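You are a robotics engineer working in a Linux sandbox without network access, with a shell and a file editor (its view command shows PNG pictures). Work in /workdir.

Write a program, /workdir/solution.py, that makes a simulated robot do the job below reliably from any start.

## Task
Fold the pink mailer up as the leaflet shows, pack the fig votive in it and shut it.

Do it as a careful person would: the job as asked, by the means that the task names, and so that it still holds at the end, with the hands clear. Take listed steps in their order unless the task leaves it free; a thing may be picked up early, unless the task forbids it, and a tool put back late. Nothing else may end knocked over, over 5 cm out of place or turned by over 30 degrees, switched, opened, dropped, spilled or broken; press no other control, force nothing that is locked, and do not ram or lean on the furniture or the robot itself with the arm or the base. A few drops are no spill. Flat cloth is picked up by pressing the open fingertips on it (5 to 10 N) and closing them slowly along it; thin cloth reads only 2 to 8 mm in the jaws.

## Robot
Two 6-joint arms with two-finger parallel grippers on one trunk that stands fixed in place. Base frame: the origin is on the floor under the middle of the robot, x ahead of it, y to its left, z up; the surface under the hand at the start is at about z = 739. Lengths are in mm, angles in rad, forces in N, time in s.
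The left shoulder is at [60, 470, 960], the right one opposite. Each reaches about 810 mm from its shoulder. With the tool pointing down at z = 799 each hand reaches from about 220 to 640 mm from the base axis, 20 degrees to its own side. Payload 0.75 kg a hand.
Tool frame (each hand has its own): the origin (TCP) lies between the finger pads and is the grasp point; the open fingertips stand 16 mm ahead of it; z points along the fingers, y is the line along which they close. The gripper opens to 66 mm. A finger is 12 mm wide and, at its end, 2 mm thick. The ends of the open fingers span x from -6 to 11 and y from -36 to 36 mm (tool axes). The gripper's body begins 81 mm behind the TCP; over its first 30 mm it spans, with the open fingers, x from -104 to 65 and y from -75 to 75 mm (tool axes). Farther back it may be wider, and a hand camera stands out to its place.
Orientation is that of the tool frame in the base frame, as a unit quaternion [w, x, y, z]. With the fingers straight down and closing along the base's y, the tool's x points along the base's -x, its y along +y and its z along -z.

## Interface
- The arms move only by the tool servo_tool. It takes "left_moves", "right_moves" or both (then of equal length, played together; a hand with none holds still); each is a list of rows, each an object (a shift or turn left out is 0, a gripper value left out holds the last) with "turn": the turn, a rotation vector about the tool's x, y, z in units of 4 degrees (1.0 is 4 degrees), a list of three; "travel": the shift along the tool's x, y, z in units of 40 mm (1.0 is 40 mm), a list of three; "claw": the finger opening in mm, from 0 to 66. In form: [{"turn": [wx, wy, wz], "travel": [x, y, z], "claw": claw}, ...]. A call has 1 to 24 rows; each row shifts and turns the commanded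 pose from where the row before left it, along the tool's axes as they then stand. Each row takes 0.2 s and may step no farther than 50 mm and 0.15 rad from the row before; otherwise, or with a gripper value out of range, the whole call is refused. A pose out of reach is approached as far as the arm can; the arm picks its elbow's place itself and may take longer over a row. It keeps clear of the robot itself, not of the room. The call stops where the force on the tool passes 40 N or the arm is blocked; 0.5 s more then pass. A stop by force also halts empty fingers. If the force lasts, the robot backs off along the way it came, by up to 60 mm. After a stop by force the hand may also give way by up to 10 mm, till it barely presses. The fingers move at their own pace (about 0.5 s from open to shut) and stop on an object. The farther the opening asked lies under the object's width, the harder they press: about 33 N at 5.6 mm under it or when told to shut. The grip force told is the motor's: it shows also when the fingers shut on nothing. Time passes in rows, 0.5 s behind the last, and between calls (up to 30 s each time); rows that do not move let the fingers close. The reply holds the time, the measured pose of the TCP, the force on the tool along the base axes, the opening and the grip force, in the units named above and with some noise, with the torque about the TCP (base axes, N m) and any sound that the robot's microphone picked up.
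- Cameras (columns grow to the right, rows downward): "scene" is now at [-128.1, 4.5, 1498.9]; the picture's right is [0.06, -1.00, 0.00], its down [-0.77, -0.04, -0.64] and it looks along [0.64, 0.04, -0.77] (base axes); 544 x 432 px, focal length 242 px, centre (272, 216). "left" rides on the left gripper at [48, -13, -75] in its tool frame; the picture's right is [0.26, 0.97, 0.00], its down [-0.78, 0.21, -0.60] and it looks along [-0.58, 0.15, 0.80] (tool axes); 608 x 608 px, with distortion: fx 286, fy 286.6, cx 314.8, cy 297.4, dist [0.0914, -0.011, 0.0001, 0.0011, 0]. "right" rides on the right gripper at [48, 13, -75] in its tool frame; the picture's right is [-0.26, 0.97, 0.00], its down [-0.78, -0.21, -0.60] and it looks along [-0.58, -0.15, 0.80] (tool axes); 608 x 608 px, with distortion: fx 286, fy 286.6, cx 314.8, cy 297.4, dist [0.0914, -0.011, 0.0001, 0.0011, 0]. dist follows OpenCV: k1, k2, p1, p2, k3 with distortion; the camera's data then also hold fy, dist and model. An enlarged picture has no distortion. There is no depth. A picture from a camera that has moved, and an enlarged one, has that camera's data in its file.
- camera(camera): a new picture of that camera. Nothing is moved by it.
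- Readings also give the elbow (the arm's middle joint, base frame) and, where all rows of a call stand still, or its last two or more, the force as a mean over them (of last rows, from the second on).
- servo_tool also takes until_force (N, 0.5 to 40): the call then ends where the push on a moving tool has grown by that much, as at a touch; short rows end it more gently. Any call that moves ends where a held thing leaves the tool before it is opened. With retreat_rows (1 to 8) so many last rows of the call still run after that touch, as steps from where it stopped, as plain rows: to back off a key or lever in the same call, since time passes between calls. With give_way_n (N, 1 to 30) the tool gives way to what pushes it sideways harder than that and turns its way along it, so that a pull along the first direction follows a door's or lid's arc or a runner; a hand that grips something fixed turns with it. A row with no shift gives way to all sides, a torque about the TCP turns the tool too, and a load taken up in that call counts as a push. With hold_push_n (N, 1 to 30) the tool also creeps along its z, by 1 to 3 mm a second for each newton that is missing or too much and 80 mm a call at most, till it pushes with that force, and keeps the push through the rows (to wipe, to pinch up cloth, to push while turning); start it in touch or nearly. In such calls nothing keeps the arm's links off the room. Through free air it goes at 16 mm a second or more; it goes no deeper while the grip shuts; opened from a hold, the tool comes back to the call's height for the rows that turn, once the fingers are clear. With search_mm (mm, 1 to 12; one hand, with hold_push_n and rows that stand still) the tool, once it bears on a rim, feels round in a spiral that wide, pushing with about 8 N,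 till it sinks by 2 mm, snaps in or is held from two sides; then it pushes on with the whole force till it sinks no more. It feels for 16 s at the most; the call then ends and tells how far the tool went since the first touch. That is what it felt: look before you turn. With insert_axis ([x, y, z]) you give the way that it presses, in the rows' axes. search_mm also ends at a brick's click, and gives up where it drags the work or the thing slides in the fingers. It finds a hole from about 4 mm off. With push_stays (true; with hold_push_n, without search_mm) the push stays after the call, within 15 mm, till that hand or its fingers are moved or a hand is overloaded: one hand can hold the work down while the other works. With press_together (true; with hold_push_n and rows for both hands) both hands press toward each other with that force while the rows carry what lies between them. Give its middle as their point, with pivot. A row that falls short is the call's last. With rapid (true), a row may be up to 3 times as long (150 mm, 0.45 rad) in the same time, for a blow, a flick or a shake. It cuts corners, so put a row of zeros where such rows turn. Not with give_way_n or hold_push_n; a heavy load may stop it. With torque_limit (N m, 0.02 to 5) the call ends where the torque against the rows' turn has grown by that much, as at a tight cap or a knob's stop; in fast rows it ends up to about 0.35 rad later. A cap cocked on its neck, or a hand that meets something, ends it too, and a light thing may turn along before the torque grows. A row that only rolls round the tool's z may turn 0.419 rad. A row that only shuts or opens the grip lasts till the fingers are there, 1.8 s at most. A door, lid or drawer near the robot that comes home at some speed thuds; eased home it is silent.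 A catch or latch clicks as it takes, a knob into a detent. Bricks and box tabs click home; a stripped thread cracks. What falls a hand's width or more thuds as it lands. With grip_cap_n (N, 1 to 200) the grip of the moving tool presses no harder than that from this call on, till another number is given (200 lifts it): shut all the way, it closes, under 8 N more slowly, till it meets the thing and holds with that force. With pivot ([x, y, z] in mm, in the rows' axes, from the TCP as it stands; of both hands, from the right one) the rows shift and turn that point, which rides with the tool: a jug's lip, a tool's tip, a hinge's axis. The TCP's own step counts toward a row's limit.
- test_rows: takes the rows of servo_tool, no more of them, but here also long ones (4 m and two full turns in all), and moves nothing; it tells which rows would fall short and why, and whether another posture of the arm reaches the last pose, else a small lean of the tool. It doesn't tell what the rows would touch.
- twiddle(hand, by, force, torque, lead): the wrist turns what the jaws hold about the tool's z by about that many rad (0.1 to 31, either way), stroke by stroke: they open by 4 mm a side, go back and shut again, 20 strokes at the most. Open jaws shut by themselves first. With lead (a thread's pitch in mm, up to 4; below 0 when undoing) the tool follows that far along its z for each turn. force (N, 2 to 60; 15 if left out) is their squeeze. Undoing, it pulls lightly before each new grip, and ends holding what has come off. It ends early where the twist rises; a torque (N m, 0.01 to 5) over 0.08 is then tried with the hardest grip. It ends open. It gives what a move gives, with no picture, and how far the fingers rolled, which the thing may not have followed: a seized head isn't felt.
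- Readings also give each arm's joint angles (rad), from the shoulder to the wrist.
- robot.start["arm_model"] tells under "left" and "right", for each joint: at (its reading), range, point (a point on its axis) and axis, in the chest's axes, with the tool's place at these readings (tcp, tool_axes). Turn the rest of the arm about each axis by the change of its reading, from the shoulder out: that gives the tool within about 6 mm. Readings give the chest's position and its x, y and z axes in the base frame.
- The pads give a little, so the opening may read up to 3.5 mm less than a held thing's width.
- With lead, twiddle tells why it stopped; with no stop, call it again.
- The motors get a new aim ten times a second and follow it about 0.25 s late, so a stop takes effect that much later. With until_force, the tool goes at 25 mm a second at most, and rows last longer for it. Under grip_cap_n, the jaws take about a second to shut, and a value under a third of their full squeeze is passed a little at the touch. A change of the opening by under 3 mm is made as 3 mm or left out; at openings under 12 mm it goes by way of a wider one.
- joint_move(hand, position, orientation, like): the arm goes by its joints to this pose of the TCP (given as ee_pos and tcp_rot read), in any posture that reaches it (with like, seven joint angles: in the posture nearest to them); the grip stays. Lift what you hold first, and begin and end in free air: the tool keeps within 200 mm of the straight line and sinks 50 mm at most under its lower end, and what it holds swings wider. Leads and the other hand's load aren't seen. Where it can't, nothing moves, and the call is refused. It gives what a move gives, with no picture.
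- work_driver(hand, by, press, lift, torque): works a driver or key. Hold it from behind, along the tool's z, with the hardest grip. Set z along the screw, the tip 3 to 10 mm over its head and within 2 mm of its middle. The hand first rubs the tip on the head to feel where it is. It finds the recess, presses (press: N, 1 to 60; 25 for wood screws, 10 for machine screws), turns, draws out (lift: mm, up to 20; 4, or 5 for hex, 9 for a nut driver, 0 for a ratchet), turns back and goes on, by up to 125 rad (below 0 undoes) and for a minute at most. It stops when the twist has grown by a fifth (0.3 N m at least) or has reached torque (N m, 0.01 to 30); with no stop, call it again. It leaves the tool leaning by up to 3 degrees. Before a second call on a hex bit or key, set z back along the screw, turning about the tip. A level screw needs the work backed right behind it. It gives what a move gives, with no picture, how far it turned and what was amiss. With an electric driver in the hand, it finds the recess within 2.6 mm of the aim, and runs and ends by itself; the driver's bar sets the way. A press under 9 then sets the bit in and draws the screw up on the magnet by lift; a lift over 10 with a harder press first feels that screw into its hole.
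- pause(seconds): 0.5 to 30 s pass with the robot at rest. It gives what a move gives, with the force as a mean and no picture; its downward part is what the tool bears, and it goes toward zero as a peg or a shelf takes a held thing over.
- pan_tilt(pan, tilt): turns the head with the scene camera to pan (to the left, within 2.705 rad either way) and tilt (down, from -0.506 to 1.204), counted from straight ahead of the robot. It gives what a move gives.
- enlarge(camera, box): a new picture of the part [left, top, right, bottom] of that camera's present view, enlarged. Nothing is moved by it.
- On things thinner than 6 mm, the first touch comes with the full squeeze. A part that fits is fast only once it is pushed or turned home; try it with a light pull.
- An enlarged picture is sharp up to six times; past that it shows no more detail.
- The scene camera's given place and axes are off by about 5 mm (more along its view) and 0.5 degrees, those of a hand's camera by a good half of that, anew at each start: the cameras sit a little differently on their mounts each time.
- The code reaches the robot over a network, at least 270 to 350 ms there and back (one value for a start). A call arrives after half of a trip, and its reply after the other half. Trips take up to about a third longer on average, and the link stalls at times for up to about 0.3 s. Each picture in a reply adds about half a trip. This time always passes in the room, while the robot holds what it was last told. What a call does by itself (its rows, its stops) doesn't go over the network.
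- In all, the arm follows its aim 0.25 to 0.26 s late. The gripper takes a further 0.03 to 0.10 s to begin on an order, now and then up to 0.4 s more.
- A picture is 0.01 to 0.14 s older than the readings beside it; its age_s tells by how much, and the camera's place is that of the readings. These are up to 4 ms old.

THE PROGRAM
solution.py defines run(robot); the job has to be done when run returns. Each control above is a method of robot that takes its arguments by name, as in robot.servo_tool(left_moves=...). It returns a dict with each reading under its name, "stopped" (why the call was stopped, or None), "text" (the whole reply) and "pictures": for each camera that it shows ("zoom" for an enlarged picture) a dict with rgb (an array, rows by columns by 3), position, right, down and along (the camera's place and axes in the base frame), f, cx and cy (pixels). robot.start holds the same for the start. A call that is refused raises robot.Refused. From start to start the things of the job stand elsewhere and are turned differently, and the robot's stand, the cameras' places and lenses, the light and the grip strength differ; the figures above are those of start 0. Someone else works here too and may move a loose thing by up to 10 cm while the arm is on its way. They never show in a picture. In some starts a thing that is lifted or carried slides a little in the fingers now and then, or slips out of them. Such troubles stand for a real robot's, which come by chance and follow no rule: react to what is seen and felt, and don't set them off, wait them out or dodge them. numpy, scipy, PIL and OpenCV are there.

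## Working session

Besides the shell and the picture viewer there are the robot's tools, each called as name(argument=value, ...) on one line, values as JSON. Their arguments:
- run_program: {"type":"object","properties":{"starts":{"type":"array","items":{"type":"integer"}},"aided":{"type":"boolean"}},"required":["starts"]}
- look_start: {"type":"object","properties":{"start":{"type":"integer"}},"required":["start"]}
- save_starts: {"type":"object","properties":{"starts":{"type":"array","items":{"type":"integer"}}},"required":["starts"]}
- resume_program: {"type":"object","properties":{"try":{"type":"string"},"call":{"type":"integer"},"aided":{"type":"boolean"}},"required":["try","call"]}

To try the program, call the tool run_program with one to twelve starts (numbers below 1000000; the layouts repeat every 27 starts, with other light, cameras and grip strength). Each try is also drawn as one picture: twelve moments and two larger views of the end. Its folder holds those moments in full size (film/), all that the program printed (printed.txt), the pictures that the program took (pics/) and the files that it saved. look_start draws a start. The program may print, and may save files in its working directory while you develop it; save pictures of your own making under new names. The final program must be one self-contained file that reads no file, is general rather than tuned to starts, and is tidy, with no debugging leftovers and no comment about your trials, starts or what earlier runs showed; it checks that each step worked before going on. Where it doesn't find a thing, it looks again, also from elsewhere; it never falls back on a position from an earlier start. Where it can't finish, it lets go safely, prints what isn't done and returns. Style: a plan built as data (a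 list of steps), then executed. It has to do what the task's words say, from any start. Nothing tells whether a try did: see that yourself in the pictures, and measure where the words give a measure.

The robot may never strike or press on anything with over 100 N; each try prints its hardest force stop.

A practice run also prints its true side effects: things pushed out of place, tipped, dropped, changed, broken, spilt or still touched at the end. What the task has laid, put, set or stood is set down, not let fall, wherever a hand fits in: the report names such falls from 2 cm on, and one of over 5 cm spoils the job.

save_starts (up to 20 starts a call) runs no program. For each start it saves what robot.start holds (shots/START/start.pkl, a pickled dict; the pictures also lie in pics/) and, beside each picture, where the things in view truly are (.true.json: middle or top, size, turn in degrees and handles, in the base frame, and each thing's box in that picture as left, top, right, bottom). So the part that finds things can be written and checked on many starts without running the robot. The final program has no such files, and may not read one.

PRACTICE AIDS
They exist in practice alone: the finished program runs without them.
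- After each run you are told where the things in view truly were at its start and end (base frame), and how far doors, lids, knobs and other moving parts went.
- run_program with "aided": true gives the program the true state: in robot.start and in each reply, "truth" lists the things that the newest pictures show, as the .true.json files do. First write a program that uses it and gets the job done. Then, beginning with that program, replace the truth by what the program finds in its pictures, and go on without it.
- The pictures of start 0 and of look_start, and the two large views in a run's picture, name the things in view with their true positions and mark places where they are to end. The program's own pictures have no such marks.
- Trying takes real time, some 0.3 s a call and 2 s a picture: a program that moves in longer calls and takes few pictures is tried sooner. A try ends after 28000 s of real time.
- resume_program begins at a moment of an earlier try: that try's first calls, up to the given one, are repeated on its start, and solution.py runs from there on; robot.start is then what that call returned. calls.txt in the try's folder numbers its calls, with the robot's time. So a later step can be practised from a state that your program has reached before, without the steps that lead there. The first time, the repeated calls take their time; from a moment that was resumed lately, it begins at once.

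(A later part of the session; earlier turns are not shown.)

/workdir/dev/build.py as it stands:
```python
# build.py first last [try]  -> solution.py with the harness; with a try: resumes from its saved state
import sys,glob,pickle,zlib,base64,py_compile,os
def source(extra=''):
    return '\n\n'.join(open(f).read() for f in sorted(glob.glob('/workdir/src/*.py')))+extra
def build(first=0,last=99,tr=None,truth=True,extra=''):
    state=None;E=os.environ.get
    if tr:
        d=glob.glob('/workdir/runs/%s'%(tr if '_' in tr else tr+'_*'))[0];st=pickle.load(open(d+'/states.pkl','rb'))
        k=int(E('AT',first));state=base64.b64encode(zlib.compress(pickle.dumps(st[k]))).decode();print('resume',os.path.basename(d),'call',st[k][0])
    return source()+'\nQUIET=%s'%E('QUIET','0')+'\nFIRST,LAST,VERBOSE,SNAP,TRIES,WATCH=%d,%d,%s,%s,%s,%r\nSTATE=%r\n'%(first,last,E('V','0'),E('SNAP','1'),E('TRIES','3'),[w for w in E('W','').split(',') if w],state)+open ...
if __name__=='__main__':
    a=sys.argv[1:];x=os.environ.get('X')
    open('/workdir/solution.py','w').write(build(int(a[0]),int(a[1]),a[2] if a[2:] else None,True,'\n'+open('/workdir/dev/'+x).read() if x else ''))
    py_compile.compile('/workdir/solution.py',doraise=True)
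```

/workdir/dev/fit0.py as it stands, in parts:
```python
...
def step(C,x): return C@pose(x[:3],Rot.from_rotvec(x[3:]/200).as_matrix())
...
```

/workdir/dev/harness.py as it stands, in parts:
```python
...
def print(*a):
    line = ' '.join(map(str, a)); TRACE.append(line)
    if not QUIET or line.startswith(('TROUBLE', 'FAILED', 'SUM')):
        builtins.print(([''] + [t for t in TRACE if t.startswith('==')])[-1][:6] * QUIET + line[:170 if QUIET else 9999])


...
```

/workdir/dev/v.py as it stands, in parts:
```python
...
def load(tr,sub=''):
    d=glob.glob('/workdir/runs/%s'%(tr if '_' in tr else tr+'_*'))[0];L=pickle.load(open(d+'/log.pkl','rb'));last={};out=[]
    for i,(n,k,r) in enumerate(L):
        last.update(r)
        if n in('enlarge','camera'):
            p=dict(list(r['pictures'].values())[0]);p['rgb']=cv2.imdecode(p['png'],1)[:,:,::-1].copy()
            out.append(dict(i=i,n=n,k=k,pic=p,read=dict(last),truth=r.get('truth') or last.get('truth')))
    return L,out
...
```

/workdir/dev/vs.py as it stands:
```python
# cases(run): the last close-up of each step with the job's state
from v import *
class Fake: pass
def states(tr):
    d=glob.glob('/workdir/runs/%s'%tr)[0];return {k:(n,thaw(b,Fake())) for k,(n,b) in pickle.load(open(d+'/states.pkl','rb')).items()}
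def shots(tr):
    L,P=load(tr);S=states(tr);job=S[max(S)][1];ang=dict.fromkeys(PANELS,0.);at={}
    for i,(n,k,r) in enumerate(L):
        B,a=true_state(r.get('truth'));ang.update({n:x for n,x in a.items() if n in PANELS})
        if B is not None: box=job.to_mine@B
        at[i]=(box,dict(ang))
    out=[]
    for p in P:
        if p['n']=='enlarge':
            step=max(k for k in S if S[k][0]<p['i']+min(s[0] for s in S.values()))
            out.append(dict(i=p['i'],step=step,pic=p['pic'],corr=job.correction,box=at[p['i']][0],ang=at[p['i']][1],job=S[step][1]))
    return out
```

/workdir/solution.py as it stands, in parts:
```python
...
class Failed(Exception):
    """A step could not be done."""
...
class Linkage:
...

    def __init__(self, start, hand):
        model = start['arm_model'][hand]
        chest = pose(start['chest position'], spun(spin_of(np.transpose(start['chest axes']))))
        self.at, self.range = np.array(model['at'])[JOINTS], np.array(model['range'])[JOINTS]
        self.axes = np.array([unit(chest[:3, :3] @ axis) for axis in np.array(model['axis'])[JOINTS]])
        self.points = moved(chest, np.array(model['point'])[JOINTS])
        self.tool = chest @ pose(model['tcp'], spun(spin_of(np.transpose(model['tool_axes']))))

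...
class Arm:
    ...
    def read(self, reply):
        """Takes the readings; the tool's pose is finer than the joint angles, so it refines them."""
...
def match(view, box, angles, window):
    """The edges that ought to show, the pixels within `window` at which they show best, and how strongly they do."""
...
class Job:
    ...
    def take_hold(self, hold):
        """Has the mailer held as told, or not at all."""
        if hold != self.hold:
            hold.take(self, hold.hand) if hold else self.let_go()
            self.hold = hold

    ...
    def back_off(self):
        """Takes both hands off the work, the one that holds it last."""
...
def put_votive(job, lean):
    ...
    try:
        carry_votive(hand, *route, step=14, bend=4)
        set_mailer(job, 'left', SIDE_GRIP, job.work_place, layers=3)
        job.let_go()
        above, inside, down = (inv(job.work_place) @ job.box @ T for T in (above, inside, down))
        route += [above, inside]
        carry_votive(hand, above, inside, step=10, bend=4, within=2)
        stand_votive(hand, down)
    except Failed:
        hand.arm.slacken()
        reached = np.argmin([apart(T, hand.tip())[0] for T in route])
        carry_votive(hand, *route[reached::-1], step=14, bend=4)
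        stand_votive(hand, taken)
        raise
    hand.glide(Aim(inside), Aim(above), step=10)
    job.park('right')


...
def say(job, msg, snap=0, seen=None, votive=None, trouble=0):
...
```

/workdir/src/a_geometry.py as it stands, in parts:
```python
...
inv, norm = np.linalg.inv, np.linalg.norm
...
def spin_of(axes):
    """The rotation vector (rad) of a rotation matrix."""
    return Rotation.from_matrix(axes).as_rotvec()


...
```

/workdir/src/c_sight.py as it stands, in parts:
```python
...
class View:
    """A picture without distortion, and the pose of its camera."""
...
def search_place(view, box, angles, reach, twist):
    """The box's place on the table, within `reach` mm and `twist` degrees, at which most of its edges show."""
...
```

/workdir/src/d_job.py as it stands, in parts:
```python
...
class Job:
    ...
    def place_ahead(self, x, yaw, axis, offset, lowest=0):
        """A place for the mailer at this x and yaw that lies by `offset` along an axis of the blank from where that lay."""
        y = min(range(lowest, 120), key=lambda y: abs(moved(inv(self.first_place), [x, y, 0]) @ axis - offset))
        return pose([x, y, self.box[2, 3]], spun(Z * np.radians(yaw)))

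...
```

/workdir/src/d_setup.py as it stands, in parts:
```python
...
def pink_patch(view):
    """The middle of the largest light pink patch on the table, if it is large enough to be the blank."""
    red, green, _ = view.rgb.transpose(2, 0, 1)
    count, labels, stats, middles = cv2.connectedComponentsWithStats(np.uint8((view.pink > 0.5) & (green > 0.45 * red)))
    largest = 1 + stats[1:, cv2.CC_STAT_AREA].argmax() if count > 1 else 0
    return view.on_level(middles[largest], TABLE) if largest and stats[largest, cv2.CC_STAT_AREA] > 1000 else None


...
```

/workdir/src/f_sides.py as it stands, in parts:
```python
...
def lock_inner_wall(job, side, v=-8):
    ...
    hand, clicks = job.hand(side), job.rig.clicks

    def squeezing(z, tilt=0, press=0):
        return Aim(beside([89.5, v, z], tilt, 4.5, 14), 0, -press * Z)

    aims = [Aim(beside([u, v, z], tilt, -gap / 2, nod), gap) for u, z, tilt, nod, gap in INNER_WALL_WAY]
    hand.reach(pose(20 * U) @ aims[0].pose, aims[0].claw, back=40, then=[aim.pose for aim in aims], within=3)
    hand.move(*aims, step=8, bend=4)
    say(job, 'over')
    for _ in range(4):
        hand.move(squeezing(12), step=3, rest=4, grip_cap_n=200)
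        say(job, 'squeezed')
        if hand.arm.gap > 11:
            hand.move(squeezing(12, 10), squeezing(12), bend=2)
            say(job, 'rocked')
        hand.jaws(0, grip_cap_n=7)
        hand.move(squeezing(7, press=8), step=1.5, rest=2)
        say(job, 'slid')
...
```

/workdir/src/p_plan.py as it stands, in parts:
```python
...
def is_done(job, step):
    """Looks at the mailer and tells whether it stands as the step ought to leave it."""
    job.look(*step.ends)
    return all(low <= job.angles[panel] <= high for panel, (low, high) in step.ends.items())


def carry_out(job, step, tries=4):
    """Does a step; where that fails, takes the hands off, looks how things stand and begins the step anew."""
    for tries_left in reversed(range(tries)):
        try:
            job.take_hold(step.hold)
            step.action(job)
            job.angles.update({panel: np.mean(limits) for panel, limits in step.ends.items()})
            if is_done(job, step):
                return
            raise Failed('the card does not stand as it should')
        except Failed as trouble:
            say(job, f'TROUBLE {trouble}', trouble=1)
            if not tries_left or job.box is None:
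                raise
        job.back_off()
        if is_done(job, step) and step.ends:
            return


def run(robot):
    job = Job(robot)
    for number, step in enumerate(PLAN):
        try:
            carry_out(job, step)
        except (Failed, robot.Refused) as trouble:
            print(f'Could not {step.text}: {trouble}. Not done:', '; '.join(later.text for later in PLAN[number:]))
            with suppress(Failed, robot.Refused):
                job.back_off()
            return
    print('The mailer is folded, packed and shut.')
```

resume_program(try="071_start11", call=403, aided=true)

```text
start 11: the program ran to its end; ended at 1004 s after 47 calls; force stops 0; side effects: none; picture: runs/072_start11/film.png
truly, at the start (base frame, mm): pink mailer middle [357.0, 159.0, 742.0], turned -45.0 degrees; fig votive middle [577.0, -18.0, 768.0], turned -37.0 degrees; pink mailer inside top [360.0, 162.0, 744.0], turned -45.0 degrees; pink mailer right front ear middle [375.0, 22.0, 742.0], turned to 0.0 degrees (shut 90.0, open 0.0); pink mailer left back ear middle [339.0, 297.0, 743.0], turned to -0.0 degrees (shut 90.0, open 0.0); pink mailer back wall middle [418.0, 220.0, 743.0], turned to 0.2 degrees (shut 90.0, open 0.0); pink mailer left outer wall middle [274.0, 243.0, 742.0], turned to -0.0 degrees (shut 90.0, open 0.0); pink mailer front wall middle [296.0, 99.0, 742.0], turned to 0.0 degrees (shut 90.0, open 0.0); grey silicone mat middle [446.0, 231.0, 741.0], turned -135.0 degrees; pink mailer left wall top middle [250.0, 266.0, 742.0], turned to -0.0 degrees (shut 90.0, open 0.0); pink mailer left lid wing middle [408.0, 350.0, 743.0], turned to 0.0 degrees (shut 90.0, open 0.0); pink mailer lid middle [478.0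, 280.0, 743.0], turned to 0.1 degrees (shut 90.0, open 0.0); pink mailer left inner wall middle [228.0, 289.0, 742.0], turned to -0.0 degrees (shut 90.0, open 0.0); pink mailer left front ear middle [220.0, 177.0, 742.0], turned to 0.0 degrees (shut 90.0, open 0.0); pink mailer right outer wall middle [441.0, 76.0, 742.0], turned to -0.0 degrees (shut 90.0, open 0.0); pink mailer right back ear middle [495.0, 141.0, 743.0], turned to -0.0 degrees (shut 90.0, open 0.0)
truly, at the end (base frame, mm): pink mailer middle [381.0, 53.0, 742.0], turned -89.0 degrees; fig votive middle [391.0, 33.0, 761.0], turned -92.0 degrees; pink mailer inside top [385.0, 53.0, 744.0], turned -89.0 degrees; pink mailer left lid wing middle [461.0, 154.0, 851.0], turned to 1.2 degrees (shut 90.0, open 0.0); stencil wallet middle [495.0, 643.0, 904.0], turned -135.0 degrees; pink mailer left wall top middle [379.0, 139.0, 802.0], turned to 83.4 degrees (shut 90.0, open 0.0); grey silicone mat middle [446.0, 231.0, 741.0], turned -135.0 degrees; pink mailer left outer wall middle [379.0, 142.0, 772.0], turned to 89.6 degrees (shut 90.0, open 0.0); pink mailer left front ear middle [348.0, 138.0, 771.0], turned to 89.5 degrees (shut 90.0, open 0.0); pink mailer left inner wall middle [379.0, 135.0, 773.0], turned to 95.9 degrees (shut 90.0, open 0.0); pink mailer left back ear middle [411.0, 139.0, 771.0], turned to 89.5 degrees (shut 90.0, open 0.0); pink mailer tuck flap middle [500.0, 56.0, 922.0], turned to -1.3 degrees (shut 90.0, open 0.0); cling film box middle [396.0, 743.0, 930.0], turned -135.0 degrees; baking paper roll middle [440.0, 716.0, 886.0], turned -135.0 degrees; pink mailer lid middle [463.0, 55.0, 850.0], turned to -26.0 degrees (shut 90.0, open 0.0); mailer leaflet middle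 [677.0, 380.0, 874.0], turned -45.0 degrees
truly, parts that move: pink mailer right front ear turns from 90 (shut) to 0 (open) degrees: 0 at the start, -10.7 to 155.4 on the way, 89.5 at the end; pink mailer left back ear turns from 90 (shut) to 0 (open) degrees: -0 at the start, -18.5 to 153.5 on the way, 89.5 at the end; pink mailer back wall turns from 90 (shut) to 0 (open) degrees: 0.2 at the start, -1.9 to 144.3 on the way, 89.3 at the end; pink mailer left outer wall turns from 90 (shut) to 0 (open) degrees: -0 at the start, -0 to 90.4 on the way, 89.6 at the end; pink mailer front wall turns from 90 (shut) to 0 (open) degrees: 0 at the start, 0 to 141.6 on the way, 89.4 at the end; pink mailer left wall top turns from 90 (shut) to 0 (open) degrees: -0 at the start, -0 to 98.5 on the way, 83.4 at the end; pink mailer left lid wing turns from 90 (shut) to 0 (open) degrees: 0 at the start, 0 to 1.4 on the way, 1.2 at the end; pink mailer lid turns from 90 (shut) to 0 (open) degrees: 0.1 at the start, -48.6 to 13.3 on the way, -26 at the end
== 16 pack the fig votive (403, 922s)
found 579,-15,746 err [ 5.5  5.3 -3.5]
  holds box 1,-3,3 0/2 fig 145,193,27/0 f=89 b=89 lid=-26 Lfe=90 Lbe=90 Lo=90 Lt=83 Li=97 Rbe=90 Rt=81 Ri=98 |l -85,29,28 e0,-2,-1 r0,0,0 F2,0,14 g8 
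  seen 377 0.89 err -2,2,1 lid+5
label [577.3 -16.3 780.8] 22.4 575,-19,749 err [ 1.7  1.3 -0.7]
label [574.9 -19.1 783.6] 21.9 575,-19,749 err [ 1.3  0.9 -0.5]
  there -124 36 box 1,-2,3 -1/2 |l -84,32,28 e-1,-1,-1 r0,0,0 F0,-1,13 g8 |r 144,196,25 e-1,0,-1 r0,0,0 F10,-12,2 g66 
  holds box 1,0,3 0/2 fig 169,-15,105/1 Rfe=90 Ro=90 |l -85,32,28 e0,1,-1 r0,0,0 F0,0,7 g8 |r 169,-7,105 e-1,-2,0 r0,0,0 F-5,3,-4 g48 
  seen 360 0.94 err -2,3,2 b-4 lid+6
  down box 1,-1,0 -1/0 fig 22,8,20/1 |r 22,16,19 e-2,0,-1 r0,0,0 F-2,0,4 g48 
  end box 1,-2,0 -1/0 
SUM f=89 b=89 lid=-26 tuck=-1 Llidw=1 Lo=90 Lt=83 Li=96 Rlidw=-3 Ro=90 Rt=81 Ri=98
```

```bash
cd /workdir; QUIET=1 SNAP=0 TRIES=4 python dev/build.py 7 99 071_start13
```

```text
resume 071_start13 call 193
```

resume_program(try="071_start13", call=193, aided=true)

```text
start 13: the program ran to its end; ended at 1184 s after 314 calls; force stops 0; side effects: none; picture: runs/073_start13/film.png
truly, at the start (base frame, mm): pink mailer middle [357.0, 88.0, 742.0], turned -45.0 degrees; fig votive middle [577.0, -89.0, 768.0], turned -37.0 degrees; pink mailer inside top [360.0, 91.0, 744.0], turned -45.0 degrees; pink mailer right front ear middle [375.0, -49.0, 742.0], turned to 0.0 degrees (shut 90.0, open 0.0); pink mailer front wall middle [296.0, 28.0, 742.0], turned to 0.0 degrees (shut 90.0, open 0.0); pink mailer right outer wall middle [441.0, 5.0, 742.0], turned to -0.0 degrees (shut 90.0, open 0.0); pink mailer right wall top middle [464.0, -18.0, 742.0], turned to -0.0 degrees (shut 90.0, open 0.0); pink mailer right inner wall middle [487.0, -41.0, 742.0], turned to -0.0 degrees (shut 90.0, open 0.0); cedar votive middle [524.0, -156.0, 767.0], turned -57.0 degrees; pink mailer left outer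 wall middle [274.0, 172.0, 742.0], turned to -0.0 degrees (shut 90.0, open 0.0); pink mailer left back ear middle [339.0, 226.0, 743.0], turned to -0.0 degrees (shut 90.0, open 0.0); pink mailer left wall top middle [250.0, 195.0, 742.0], turned to -0.0 degrees (shut 90.0, open 0.0); pink mailer back wall middle [418.0, 149.0, 743.0], turned to 0.2 degrees (shut 90.0, open 0.0); pink mailer left front ear middle [220.0, 106.0, 742.0], turned to 0.0 degrees (shut 90.0, open 0.0); pink mailer left inner wall middle [228.0, 218.0, 742.0], turned to -0.0 degrees (shut 90.0, open 0.0); grey silicone mat middle [446.0, 160.0, 741.0], turned -135.0 degrees
truly, at the end (base frame, mm): pink mailer middle [358.0, 11.0, 742.0], turned -87.0 degrees; pink mailer inside top [362.0, 11.0, 744.0], turned -87.0 degrees; stencil wallet middle [496.0, 573.0, 904.0], turned -134.0 degrees; cling film box middle [397.0, 672.0, 930.0], turned -134.0 degrees; baking paper roll middle [441.0, 646.0, 886.0], turned -134.0 degrees; pink mailer left wall top middle [354.0, 96.0, 802.0], turned to 84.7 degrees (shut 90.0, open 0.0); pink mailer right wall top middle [362.0, -74.0, 802.0], turned to 81.0 degrees (shut 90.0, open 0.0); pink mailer left outer wall middle [354.0, 99.0, 772.0], turned to 89.5 degrees (shut 90.0, open 0.0); grey silicone mat middle [446.0, 160.0, 741.0], turned -135.0 degrees; grey woven basket middle [462.0, 684.0, 858.0], turned -134.0 degrees; olive craft mat middle [575.0, 422.0, 740.0], turned -135.0 degrees; pink mailer left front ear middle [322.0, 94.0, 771.0], turned to 89.5 degrees (shut 90.0, open 0.0); pink mailer left inner wall middle [354.0, 92.0, 773.0], turned to 94.6 degrees (shut 90.0, open 0.0); cedar votive middle [524.0, -157.0, 767.0], turned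 -57.0 degrees; pink mailer left back ear middle [385.0, 97.0, 770.0], turned to 89.5 degrees (shut 90.0, open 0.0); pink mailer left lid wing middle [355.0, 86.0, 778.0], turned to 95.8 degrees (shut 90.0, open 0.0)
truly, parts that move: pink mailer right front ear turns from 90 (shut) to 0 (open) degrees: 0 at the start, -10.9 to 153.2 on the way, 89.5 at the end; pink mailer front wall turns from 90 (shut) to 0 (open) degrees: 0 at the start, 0 to 141.7 on the way, 89.2 at the end; pink mailer right outer wall turns from 90 (shut) to 0 (open) degrees: -0 at the start, -0.2 to 90.4 on the way, 89.6 at the end; pink mailer right wall top turns from 90 (shut) to 0 (open) degrees: -0 at the start, -0 to 99.1 on the way, 81 at the end; pink mailer right inner wall turns from 90 (shut) to 0 (open) degrees: -0 at the start, -0 to 108.1 on the way, 98.2 at the end; pink mailer left outer wall turns from 90 (shut) to 0 (open) degrees: -0 at the start, -0.1 to 90.5 on the way, 89.5 at the end; pink mailer left back ear turns from 90 (shut) to 0 (open) degrees: -0 at the start, -27.8 to 153.6 on the way, 89.5 at the end; pink mailer left wall top turns from 90 (shut) to 0 (open) degrees: -0 at the start, -0 to 97.4 on the way, 84.7 at the end
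== 21 SUM f=89 b=91 lid=90 tuck=89 Llidw=96 Lo=90 Lt=85 Li=95 Rlidw=98 Ro=90 Rt=81 Ri=98
```

```bash
cd /workdir; cut -c1-190 runs/073_start13/trace.txt | head -12; grep -A8 '== 16' runs/073_start13/trace.txt | cut -c1-190
```

```text
== 7 raise the back wall (193, 420s)
  heeled box -19,0,63 0/24 fig 77,252,27/0 f=88 Lo=3 Lt=10 Li=10 |l -45,-57,73 e-1,0,0 r0,0,0 F5,7,-3 g2 
  there box -21,-2,63 -1/24 |l -46,-60,74 e-3,-2,0 r0,0,-1 F4,5,-2 g2 |r 30,190,82 e0,0,1 r0,0,0 F5,-3,3 g60 
  bent box -9,0,0 1/0 f=72 b=141 lid=-47 Lbe=-8 Lo=0 Rbe=-8 Rlidw=2 |l -27,-62,20 e-5,0,1 r0,0,1 F0,-2,1 g2 |r 43,6,116 e-4,-4,6 r0,0,1 F12,3,18 g3 
  free box -4,2,1 0/0 f=92 b=83 lid=-31 Lbe=-14 Lt=1 Rbe=-14 |l -23,-54,21 e-1,2,1 r0,0,0 F-7,-5,2 g2 |r 46,97,124 e-1,3,-1 r0,0,0 F3,-2,3 g50 
  seen 457 0.95 err -1,2,0 Lbe+14 Rbe+14
  end box 1,-2,1 0/0 Li=1 
== 8 fold the right back ear (228, 536s)
  seen 589 0.93 err -1,1,0 Lbe+14
  seen 451 0.94 err 0,2,0 Lbe+14 Rbe+14
  holds box 0,1,0 0/0 f=88 b=81 |l -44,-57,32 e1,0,0 r0,0,0 F-1,2,9 g2 
  seen 414 0.91 err 0,1,0 Lbe+14 Rbe+14
== 16 pack the fig votive (388, 863s)
found 582,-86,746 err [ 6.4  5.  -3.5]
  holds box -1,0,2 0/1 f=89 |l -87,32,28 e-2,1,-1 r0,0,0 F-2,-1,9 g9 
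  seen 356 0.91 err -1,2,1 lid-4
label [577.7 -87.9 781.4] 22.3 576,-90,750 err [ 0.4  0.6 -0.3]
label [576.6 -90.2 784.7] 21.9 576,-91,750 err [0.4 0.3 0.1]
  there -114 24 box 1,-2,3 -1/2 Li=96 |l -84,32,28 e-2,1,-1 r0,0,0 F0,1,10 g9 |r 108,218,24 e-1,-1,-2 r0,0,0 F-5,7,-4 g66 
  holds box -1,-1,3 0/2 fig 172,-17,108/0 |l -86,32,28 e-1,1,-1 r0,0,0 F8,6,-1 g9 |r 170,-12,106 e-2,0,1 r0,0,0 F-6,5,-3 g49 
  seen 358 0.96 err -1,2,1 
```

```bash
cd /workdir/dev; cat > t1.py <<'E'
from vs import *
import time
sh=shots('071_start13');S=states('071_start13');job=S[7][1]
goal=job.place_ahead(355,-106,U,30,lowest=53)
for s in sh[-6:]:
    view=View(s['pic'],s['corr'])
    for reach,twist in ((130,70),(220,180)):
        t=time.process_time();b=search_place(view,goal,job.angles,reach,twist);d=inv(s['box'])@b
        print(s['i'],round(view.focal[0]),reach,d[:2,3].round(),round(np.degrees(spin_of(d[:3,:3])[2])),'%.1fs'%(time.process_time()-t))
E
python t1.py
```

```text
196 958 130 [-6. -2.] -1 1.9s
196 958 220 [16. -1.] 2 2.6s
207 992 130 [-5.  2.] 0 1.9s
207 992 220 [15. -3.] 3 2.7s
208 694 130 [-5.  2.] 0 1.8s
208 694 220 [15. -3.] 3 2.6s
209 863 130 [-5.  2.] 0 1.8s
209 863 220 [-8. -4.] -3 2.7s
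210 527 130 [-5.  2.] 0 1.8s
210 527 220 [-8. -4.] -3 2.5s
211 942 130 [-5.  2.] 0 1.8s
211 942 220 [15. -3.] 3 2.7s
```

```bash
cd /workdir/dev; cat > t1.py <<'E'
from vs import *
import sys
for tr in sys.argv[1:]:
    L,P=load(tr);old={}
    for i,(n,k,r) in enumerate(L):
        for t in r.get('truth') or []:
            if any(w in t['name'] for w in('basket','leaflet','cling','rose','cedar','wallet')):
                v=(*t['centre'],t['yaw'])
                if t['name'] not in old or abs(np.subtract(v,old[t['name']][0])).max()>0.6: print(tr,i,'(last seen %s)'%old.get(t['name'],(0,None))[1],t['name'],v)
                old[t['name']]=(v,i)
E
python t1.py 071_start13 073_start13 071_start12 | cut -c1-150
```

```text
071_start13 0 (last seen None) cedar votive (524.0, -156.0, 767.0, -57.0)
071_start13 1 (last seen None) stencil wallet (492.0, 570.0, 907.0, -135.0)
071_start13 2 (last seen None) grey woven basket (463.0, 685.0, 858.0, -135.0)
071_start13 4 (last seen None) cling film box (395.0, 671.0, 932.0, -135.0)
071_start13 81 (last seen None) rose votive (643.0, -32.0, 768.0, -50.0)
071_start13 192 (last seen 176) stencil wallet (493.0, 570.0, 906.0, -135.0)
073_start13 0 (last seen None) stencil wallet (493.0, 570.0, 906.0, -135.0)
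073_start13 0 (last seen None) grey woven basket (463.0, 685.0, 858.0, -135.0)
073_start13 14 (last seen None) cedar votive (524.0, -156.0, 767.0, -57.0)
073_start13 16 (last seen None) rose votive (643.0, -32.0, 768.0, -50.0)
073_start13 39 (last seen 0) stencil wallet (493.0, 571.0, 906.0, -135.0)
073_start13 74 (last seen 40) stencil wallet (494.0, 571.0, 906.0, -135.0)
073_start13 118 (last seen 76) stencil wallet (494.0, 571.0, 905.0, -135.0)
073_start13 156 (last seen 55) cedar votive (524.0, -157.0, 767.0, -57.0)
073_start13 173 (last seen 120) stencil wallet (494.0, 572.0, 905.0, -135.0)
073_start13 173 (last seen 120) grey woven basket (462.0, 685.0, 858.0, -135.0)
073_start13 235 (last seen 174) stencil wallet (495.0, 572.0, 905.0, -135.0)
073_start13 239 (last seen None) mailer leaflet (677.0, 309.0, 874.0, -45.0)
073_start13 262 (last seen 238) stencil wallet (495.0, 573.0, 904.0, -135.0)
073_start13 262 (last seen 238) grey woven basket (462.0, 684.0, 858.0, -135.0)
073_start13 308 (last seen 291) stencil wallet (496.0, 573.0, 904.0, -134.0)
073_start13 308 (last seen 291) grey woven basket (462.0, 684.0, 858.0, -134.0)
073_start13 311 (last seen 216) rose votive (642.0, -32.0, 768.0, -50.0)
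071_start12 1 (last seen None) cling film box (466.0, 671.0, 932.0, -135.0)
071_start12 1 (last seen None) cedar votive (595.0, -156.0, 767.0, -57.0)
071_start12 2 (last seen None) grey woven basket (534.0, 685.0, 858.0, -135.0)
071_start12 81 (last seen None) rose votive (713.0, -32.0, 768.0, -50.0)
071_start12 104 (last seen None) stencil wallet (562.0, 570.0, 907.0, -135.0)
071_start12 202 (last seen 113) stencil wallet (563.0, 570.0, 907.0, -135.0)
071_start12 234 (last seen 203) stencil wallet (563.0, 570.0, 906.0, -135.0)
071_start12 252 (last seen 236) stencil wallet (564.0, 571.0, 906.0, -135.0)
071_start12 252 (last seen 236) cling film box (466.0, 671.0, 931.0, -135.0)
071_start12 252 (last seen 203) cedar votive (595.0, -157.0, 767.0, -57.0)
071_start12 319 (last seen 289) stencil wallet (565.0, 571.0, 905.0, -135.0)
071_start12 319 (last seen 289) cling film box (467.0, 671.0, 931.0, -135.0)
071_start12 367 (last seen 321) stencil wallet (565.0, 572.0, 905.0, -135.0)
071_start12 367 (last seen 321) cling film box (467.0, 672.0, 930.0, -135.0)
071_start12 417 (last seen 369) stencil wallet (566.0, 572.0, 905.0, -135.0)
071_start12 443 (last seen 418) stencil wallet (566.0, 572.0, 904.0, -135.0)
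071_start12 447 (last seen 266) cedar votive (594.0, -157.0, 767.0, -57.0)
071_start12 476 (last seen 236) grey woven basket (533.0, 685.0, 858.0, -135.0)
071_start12 533 (last seen 479) grey woven basket (533.0, 684.0, 858.0, -135.0)
071_start12 550 (last seen 533) cling film box (468.0, 672.0, 929.0, -134.0)
```

```bash
cd /workdir; python - <<'E'
def sub(f,a,b):
    s=open(f).read();assert s.count(a)==1,(f,a,s.count(a));open(f,'w').write(s.replace(a,b))
s=open('src/p_plan.py').read()
a=s.index('def carry_out');b=s.index('def run(')
s=s[:a]+'''def carry_out(job, step, tries=4):
    """Does a step; where that fails, takes the hands off, looks how things stand and begins the step anew."""
    for attempt in range(1, tries + 1):
        try:
            if attempt > 1:
                job.back_off()
                if job.box is not None and is_done(job, step) and step.ends:
                    return
            job.take_hold(step.hold)
            step.action(job)
            job.angles.update({panel: np.mean(limits) for panel, limits in step.ends.items()})
            if is_done(job, step):
                return
            raise Failed('the card does not stand as it should')
        except Failed as trouble:
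            say(job, f'TROUBLE {trouble}', trouble=1)
            if attempt == tries:
                raise


'''+s[b:]
open('src/p_plan.py','w').write(s)
sub('src/f_sides.py','''    say(job, 'over')
''','''    job.angles.update({f'{side} outer wall': 50, f'{side} wall top': 55, f'{side} inner wall': 55})
    say(job, 'over')
''')
E
cat > dev/final.py <<'E'
# writes the finished solution.py: the sources without the development lines
import re,ast,py_compile
from build import source
lines=[l for l in source().split('\n') if not re.match(r'\s*say\(',l)]
text='\n'.join(lines).replace('except Failed as trouble:\n            if attempt','except Failed:\n            if attempt')
text=re.sub(r'\n{4,}','\n\n\n',text).rstrip()+'\n'
assert 'say(' not in text and 'truth' not in text
open('/workdir/solution.py','w').write(text);py_compile.compile('/workdir/solution.py',doraise=True)
tree=ast.parse(text)
loads={n.id for n in ast.walk(tree) if isinstance(n,ast.Name) and isinstance(n.ctx,ast.Load)}|{n.attr for n in ast.walk(tree) if isinstance(n,ast.Attribute) and isinstance(n.ctx,ast.Load)}
for n in ast.walk(tree):
    if isinstance(n,(ast.FunctionDef,ast.ClassDef)) and n.name not in loads and n.name not in('run','__init__'): print('unused def',n.name)
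    if isinstance(n,ast.FunctionDef):
        l={m.id for m in ast.walk(n) if isinstance(m,ast.Name) and isinstance(m.ctx,ast.Load)}
        u={m.id for m in ast.walk(n) if isinstance(m,ast.Name) and isinstance(m.ctx,ast.Store)}|{a.arg for a in n.args.args}
        if u-l-{'_','self'}: print(n.name,'unused',u-l-{'_','self'})
    if isinstance(n,ast.Attribute) and isinstance(n.ctx,ast.Store) and n.attr not in loads: print('unused attr',n.attr)
for n in tree.body:
    for m in ast.walk(n) if isinstance(n,ast.Assign) else []:
        if isinstance(m,ast.Name) and isinstance(m.ctx,ast.Store) and m.id not in loads: print('unused global',m.id)
print(len(text.split('\n')),'lines, longest',max(map(len,text.split('\n'))))
E
cd dev; python final.py; grep -h -B1 -A3 "Lo=4[0-9] \|Lo=5" ../runs/0[3-5]*/printed.txt 2>/dev/null | grep -i "FAILED\|click" | head
```

```text
pink_patch unused {'labels'}
1615 lines, longest 135
```

```bash
cd /workdir; sed -i 's/count, labels, stats, middles = /count, _, stats, middles = /' src/d_setup.py; QUIET=1 SNAP=0 TRIES=4 python dev/build.py 0 99
```

```text
(no output)
```

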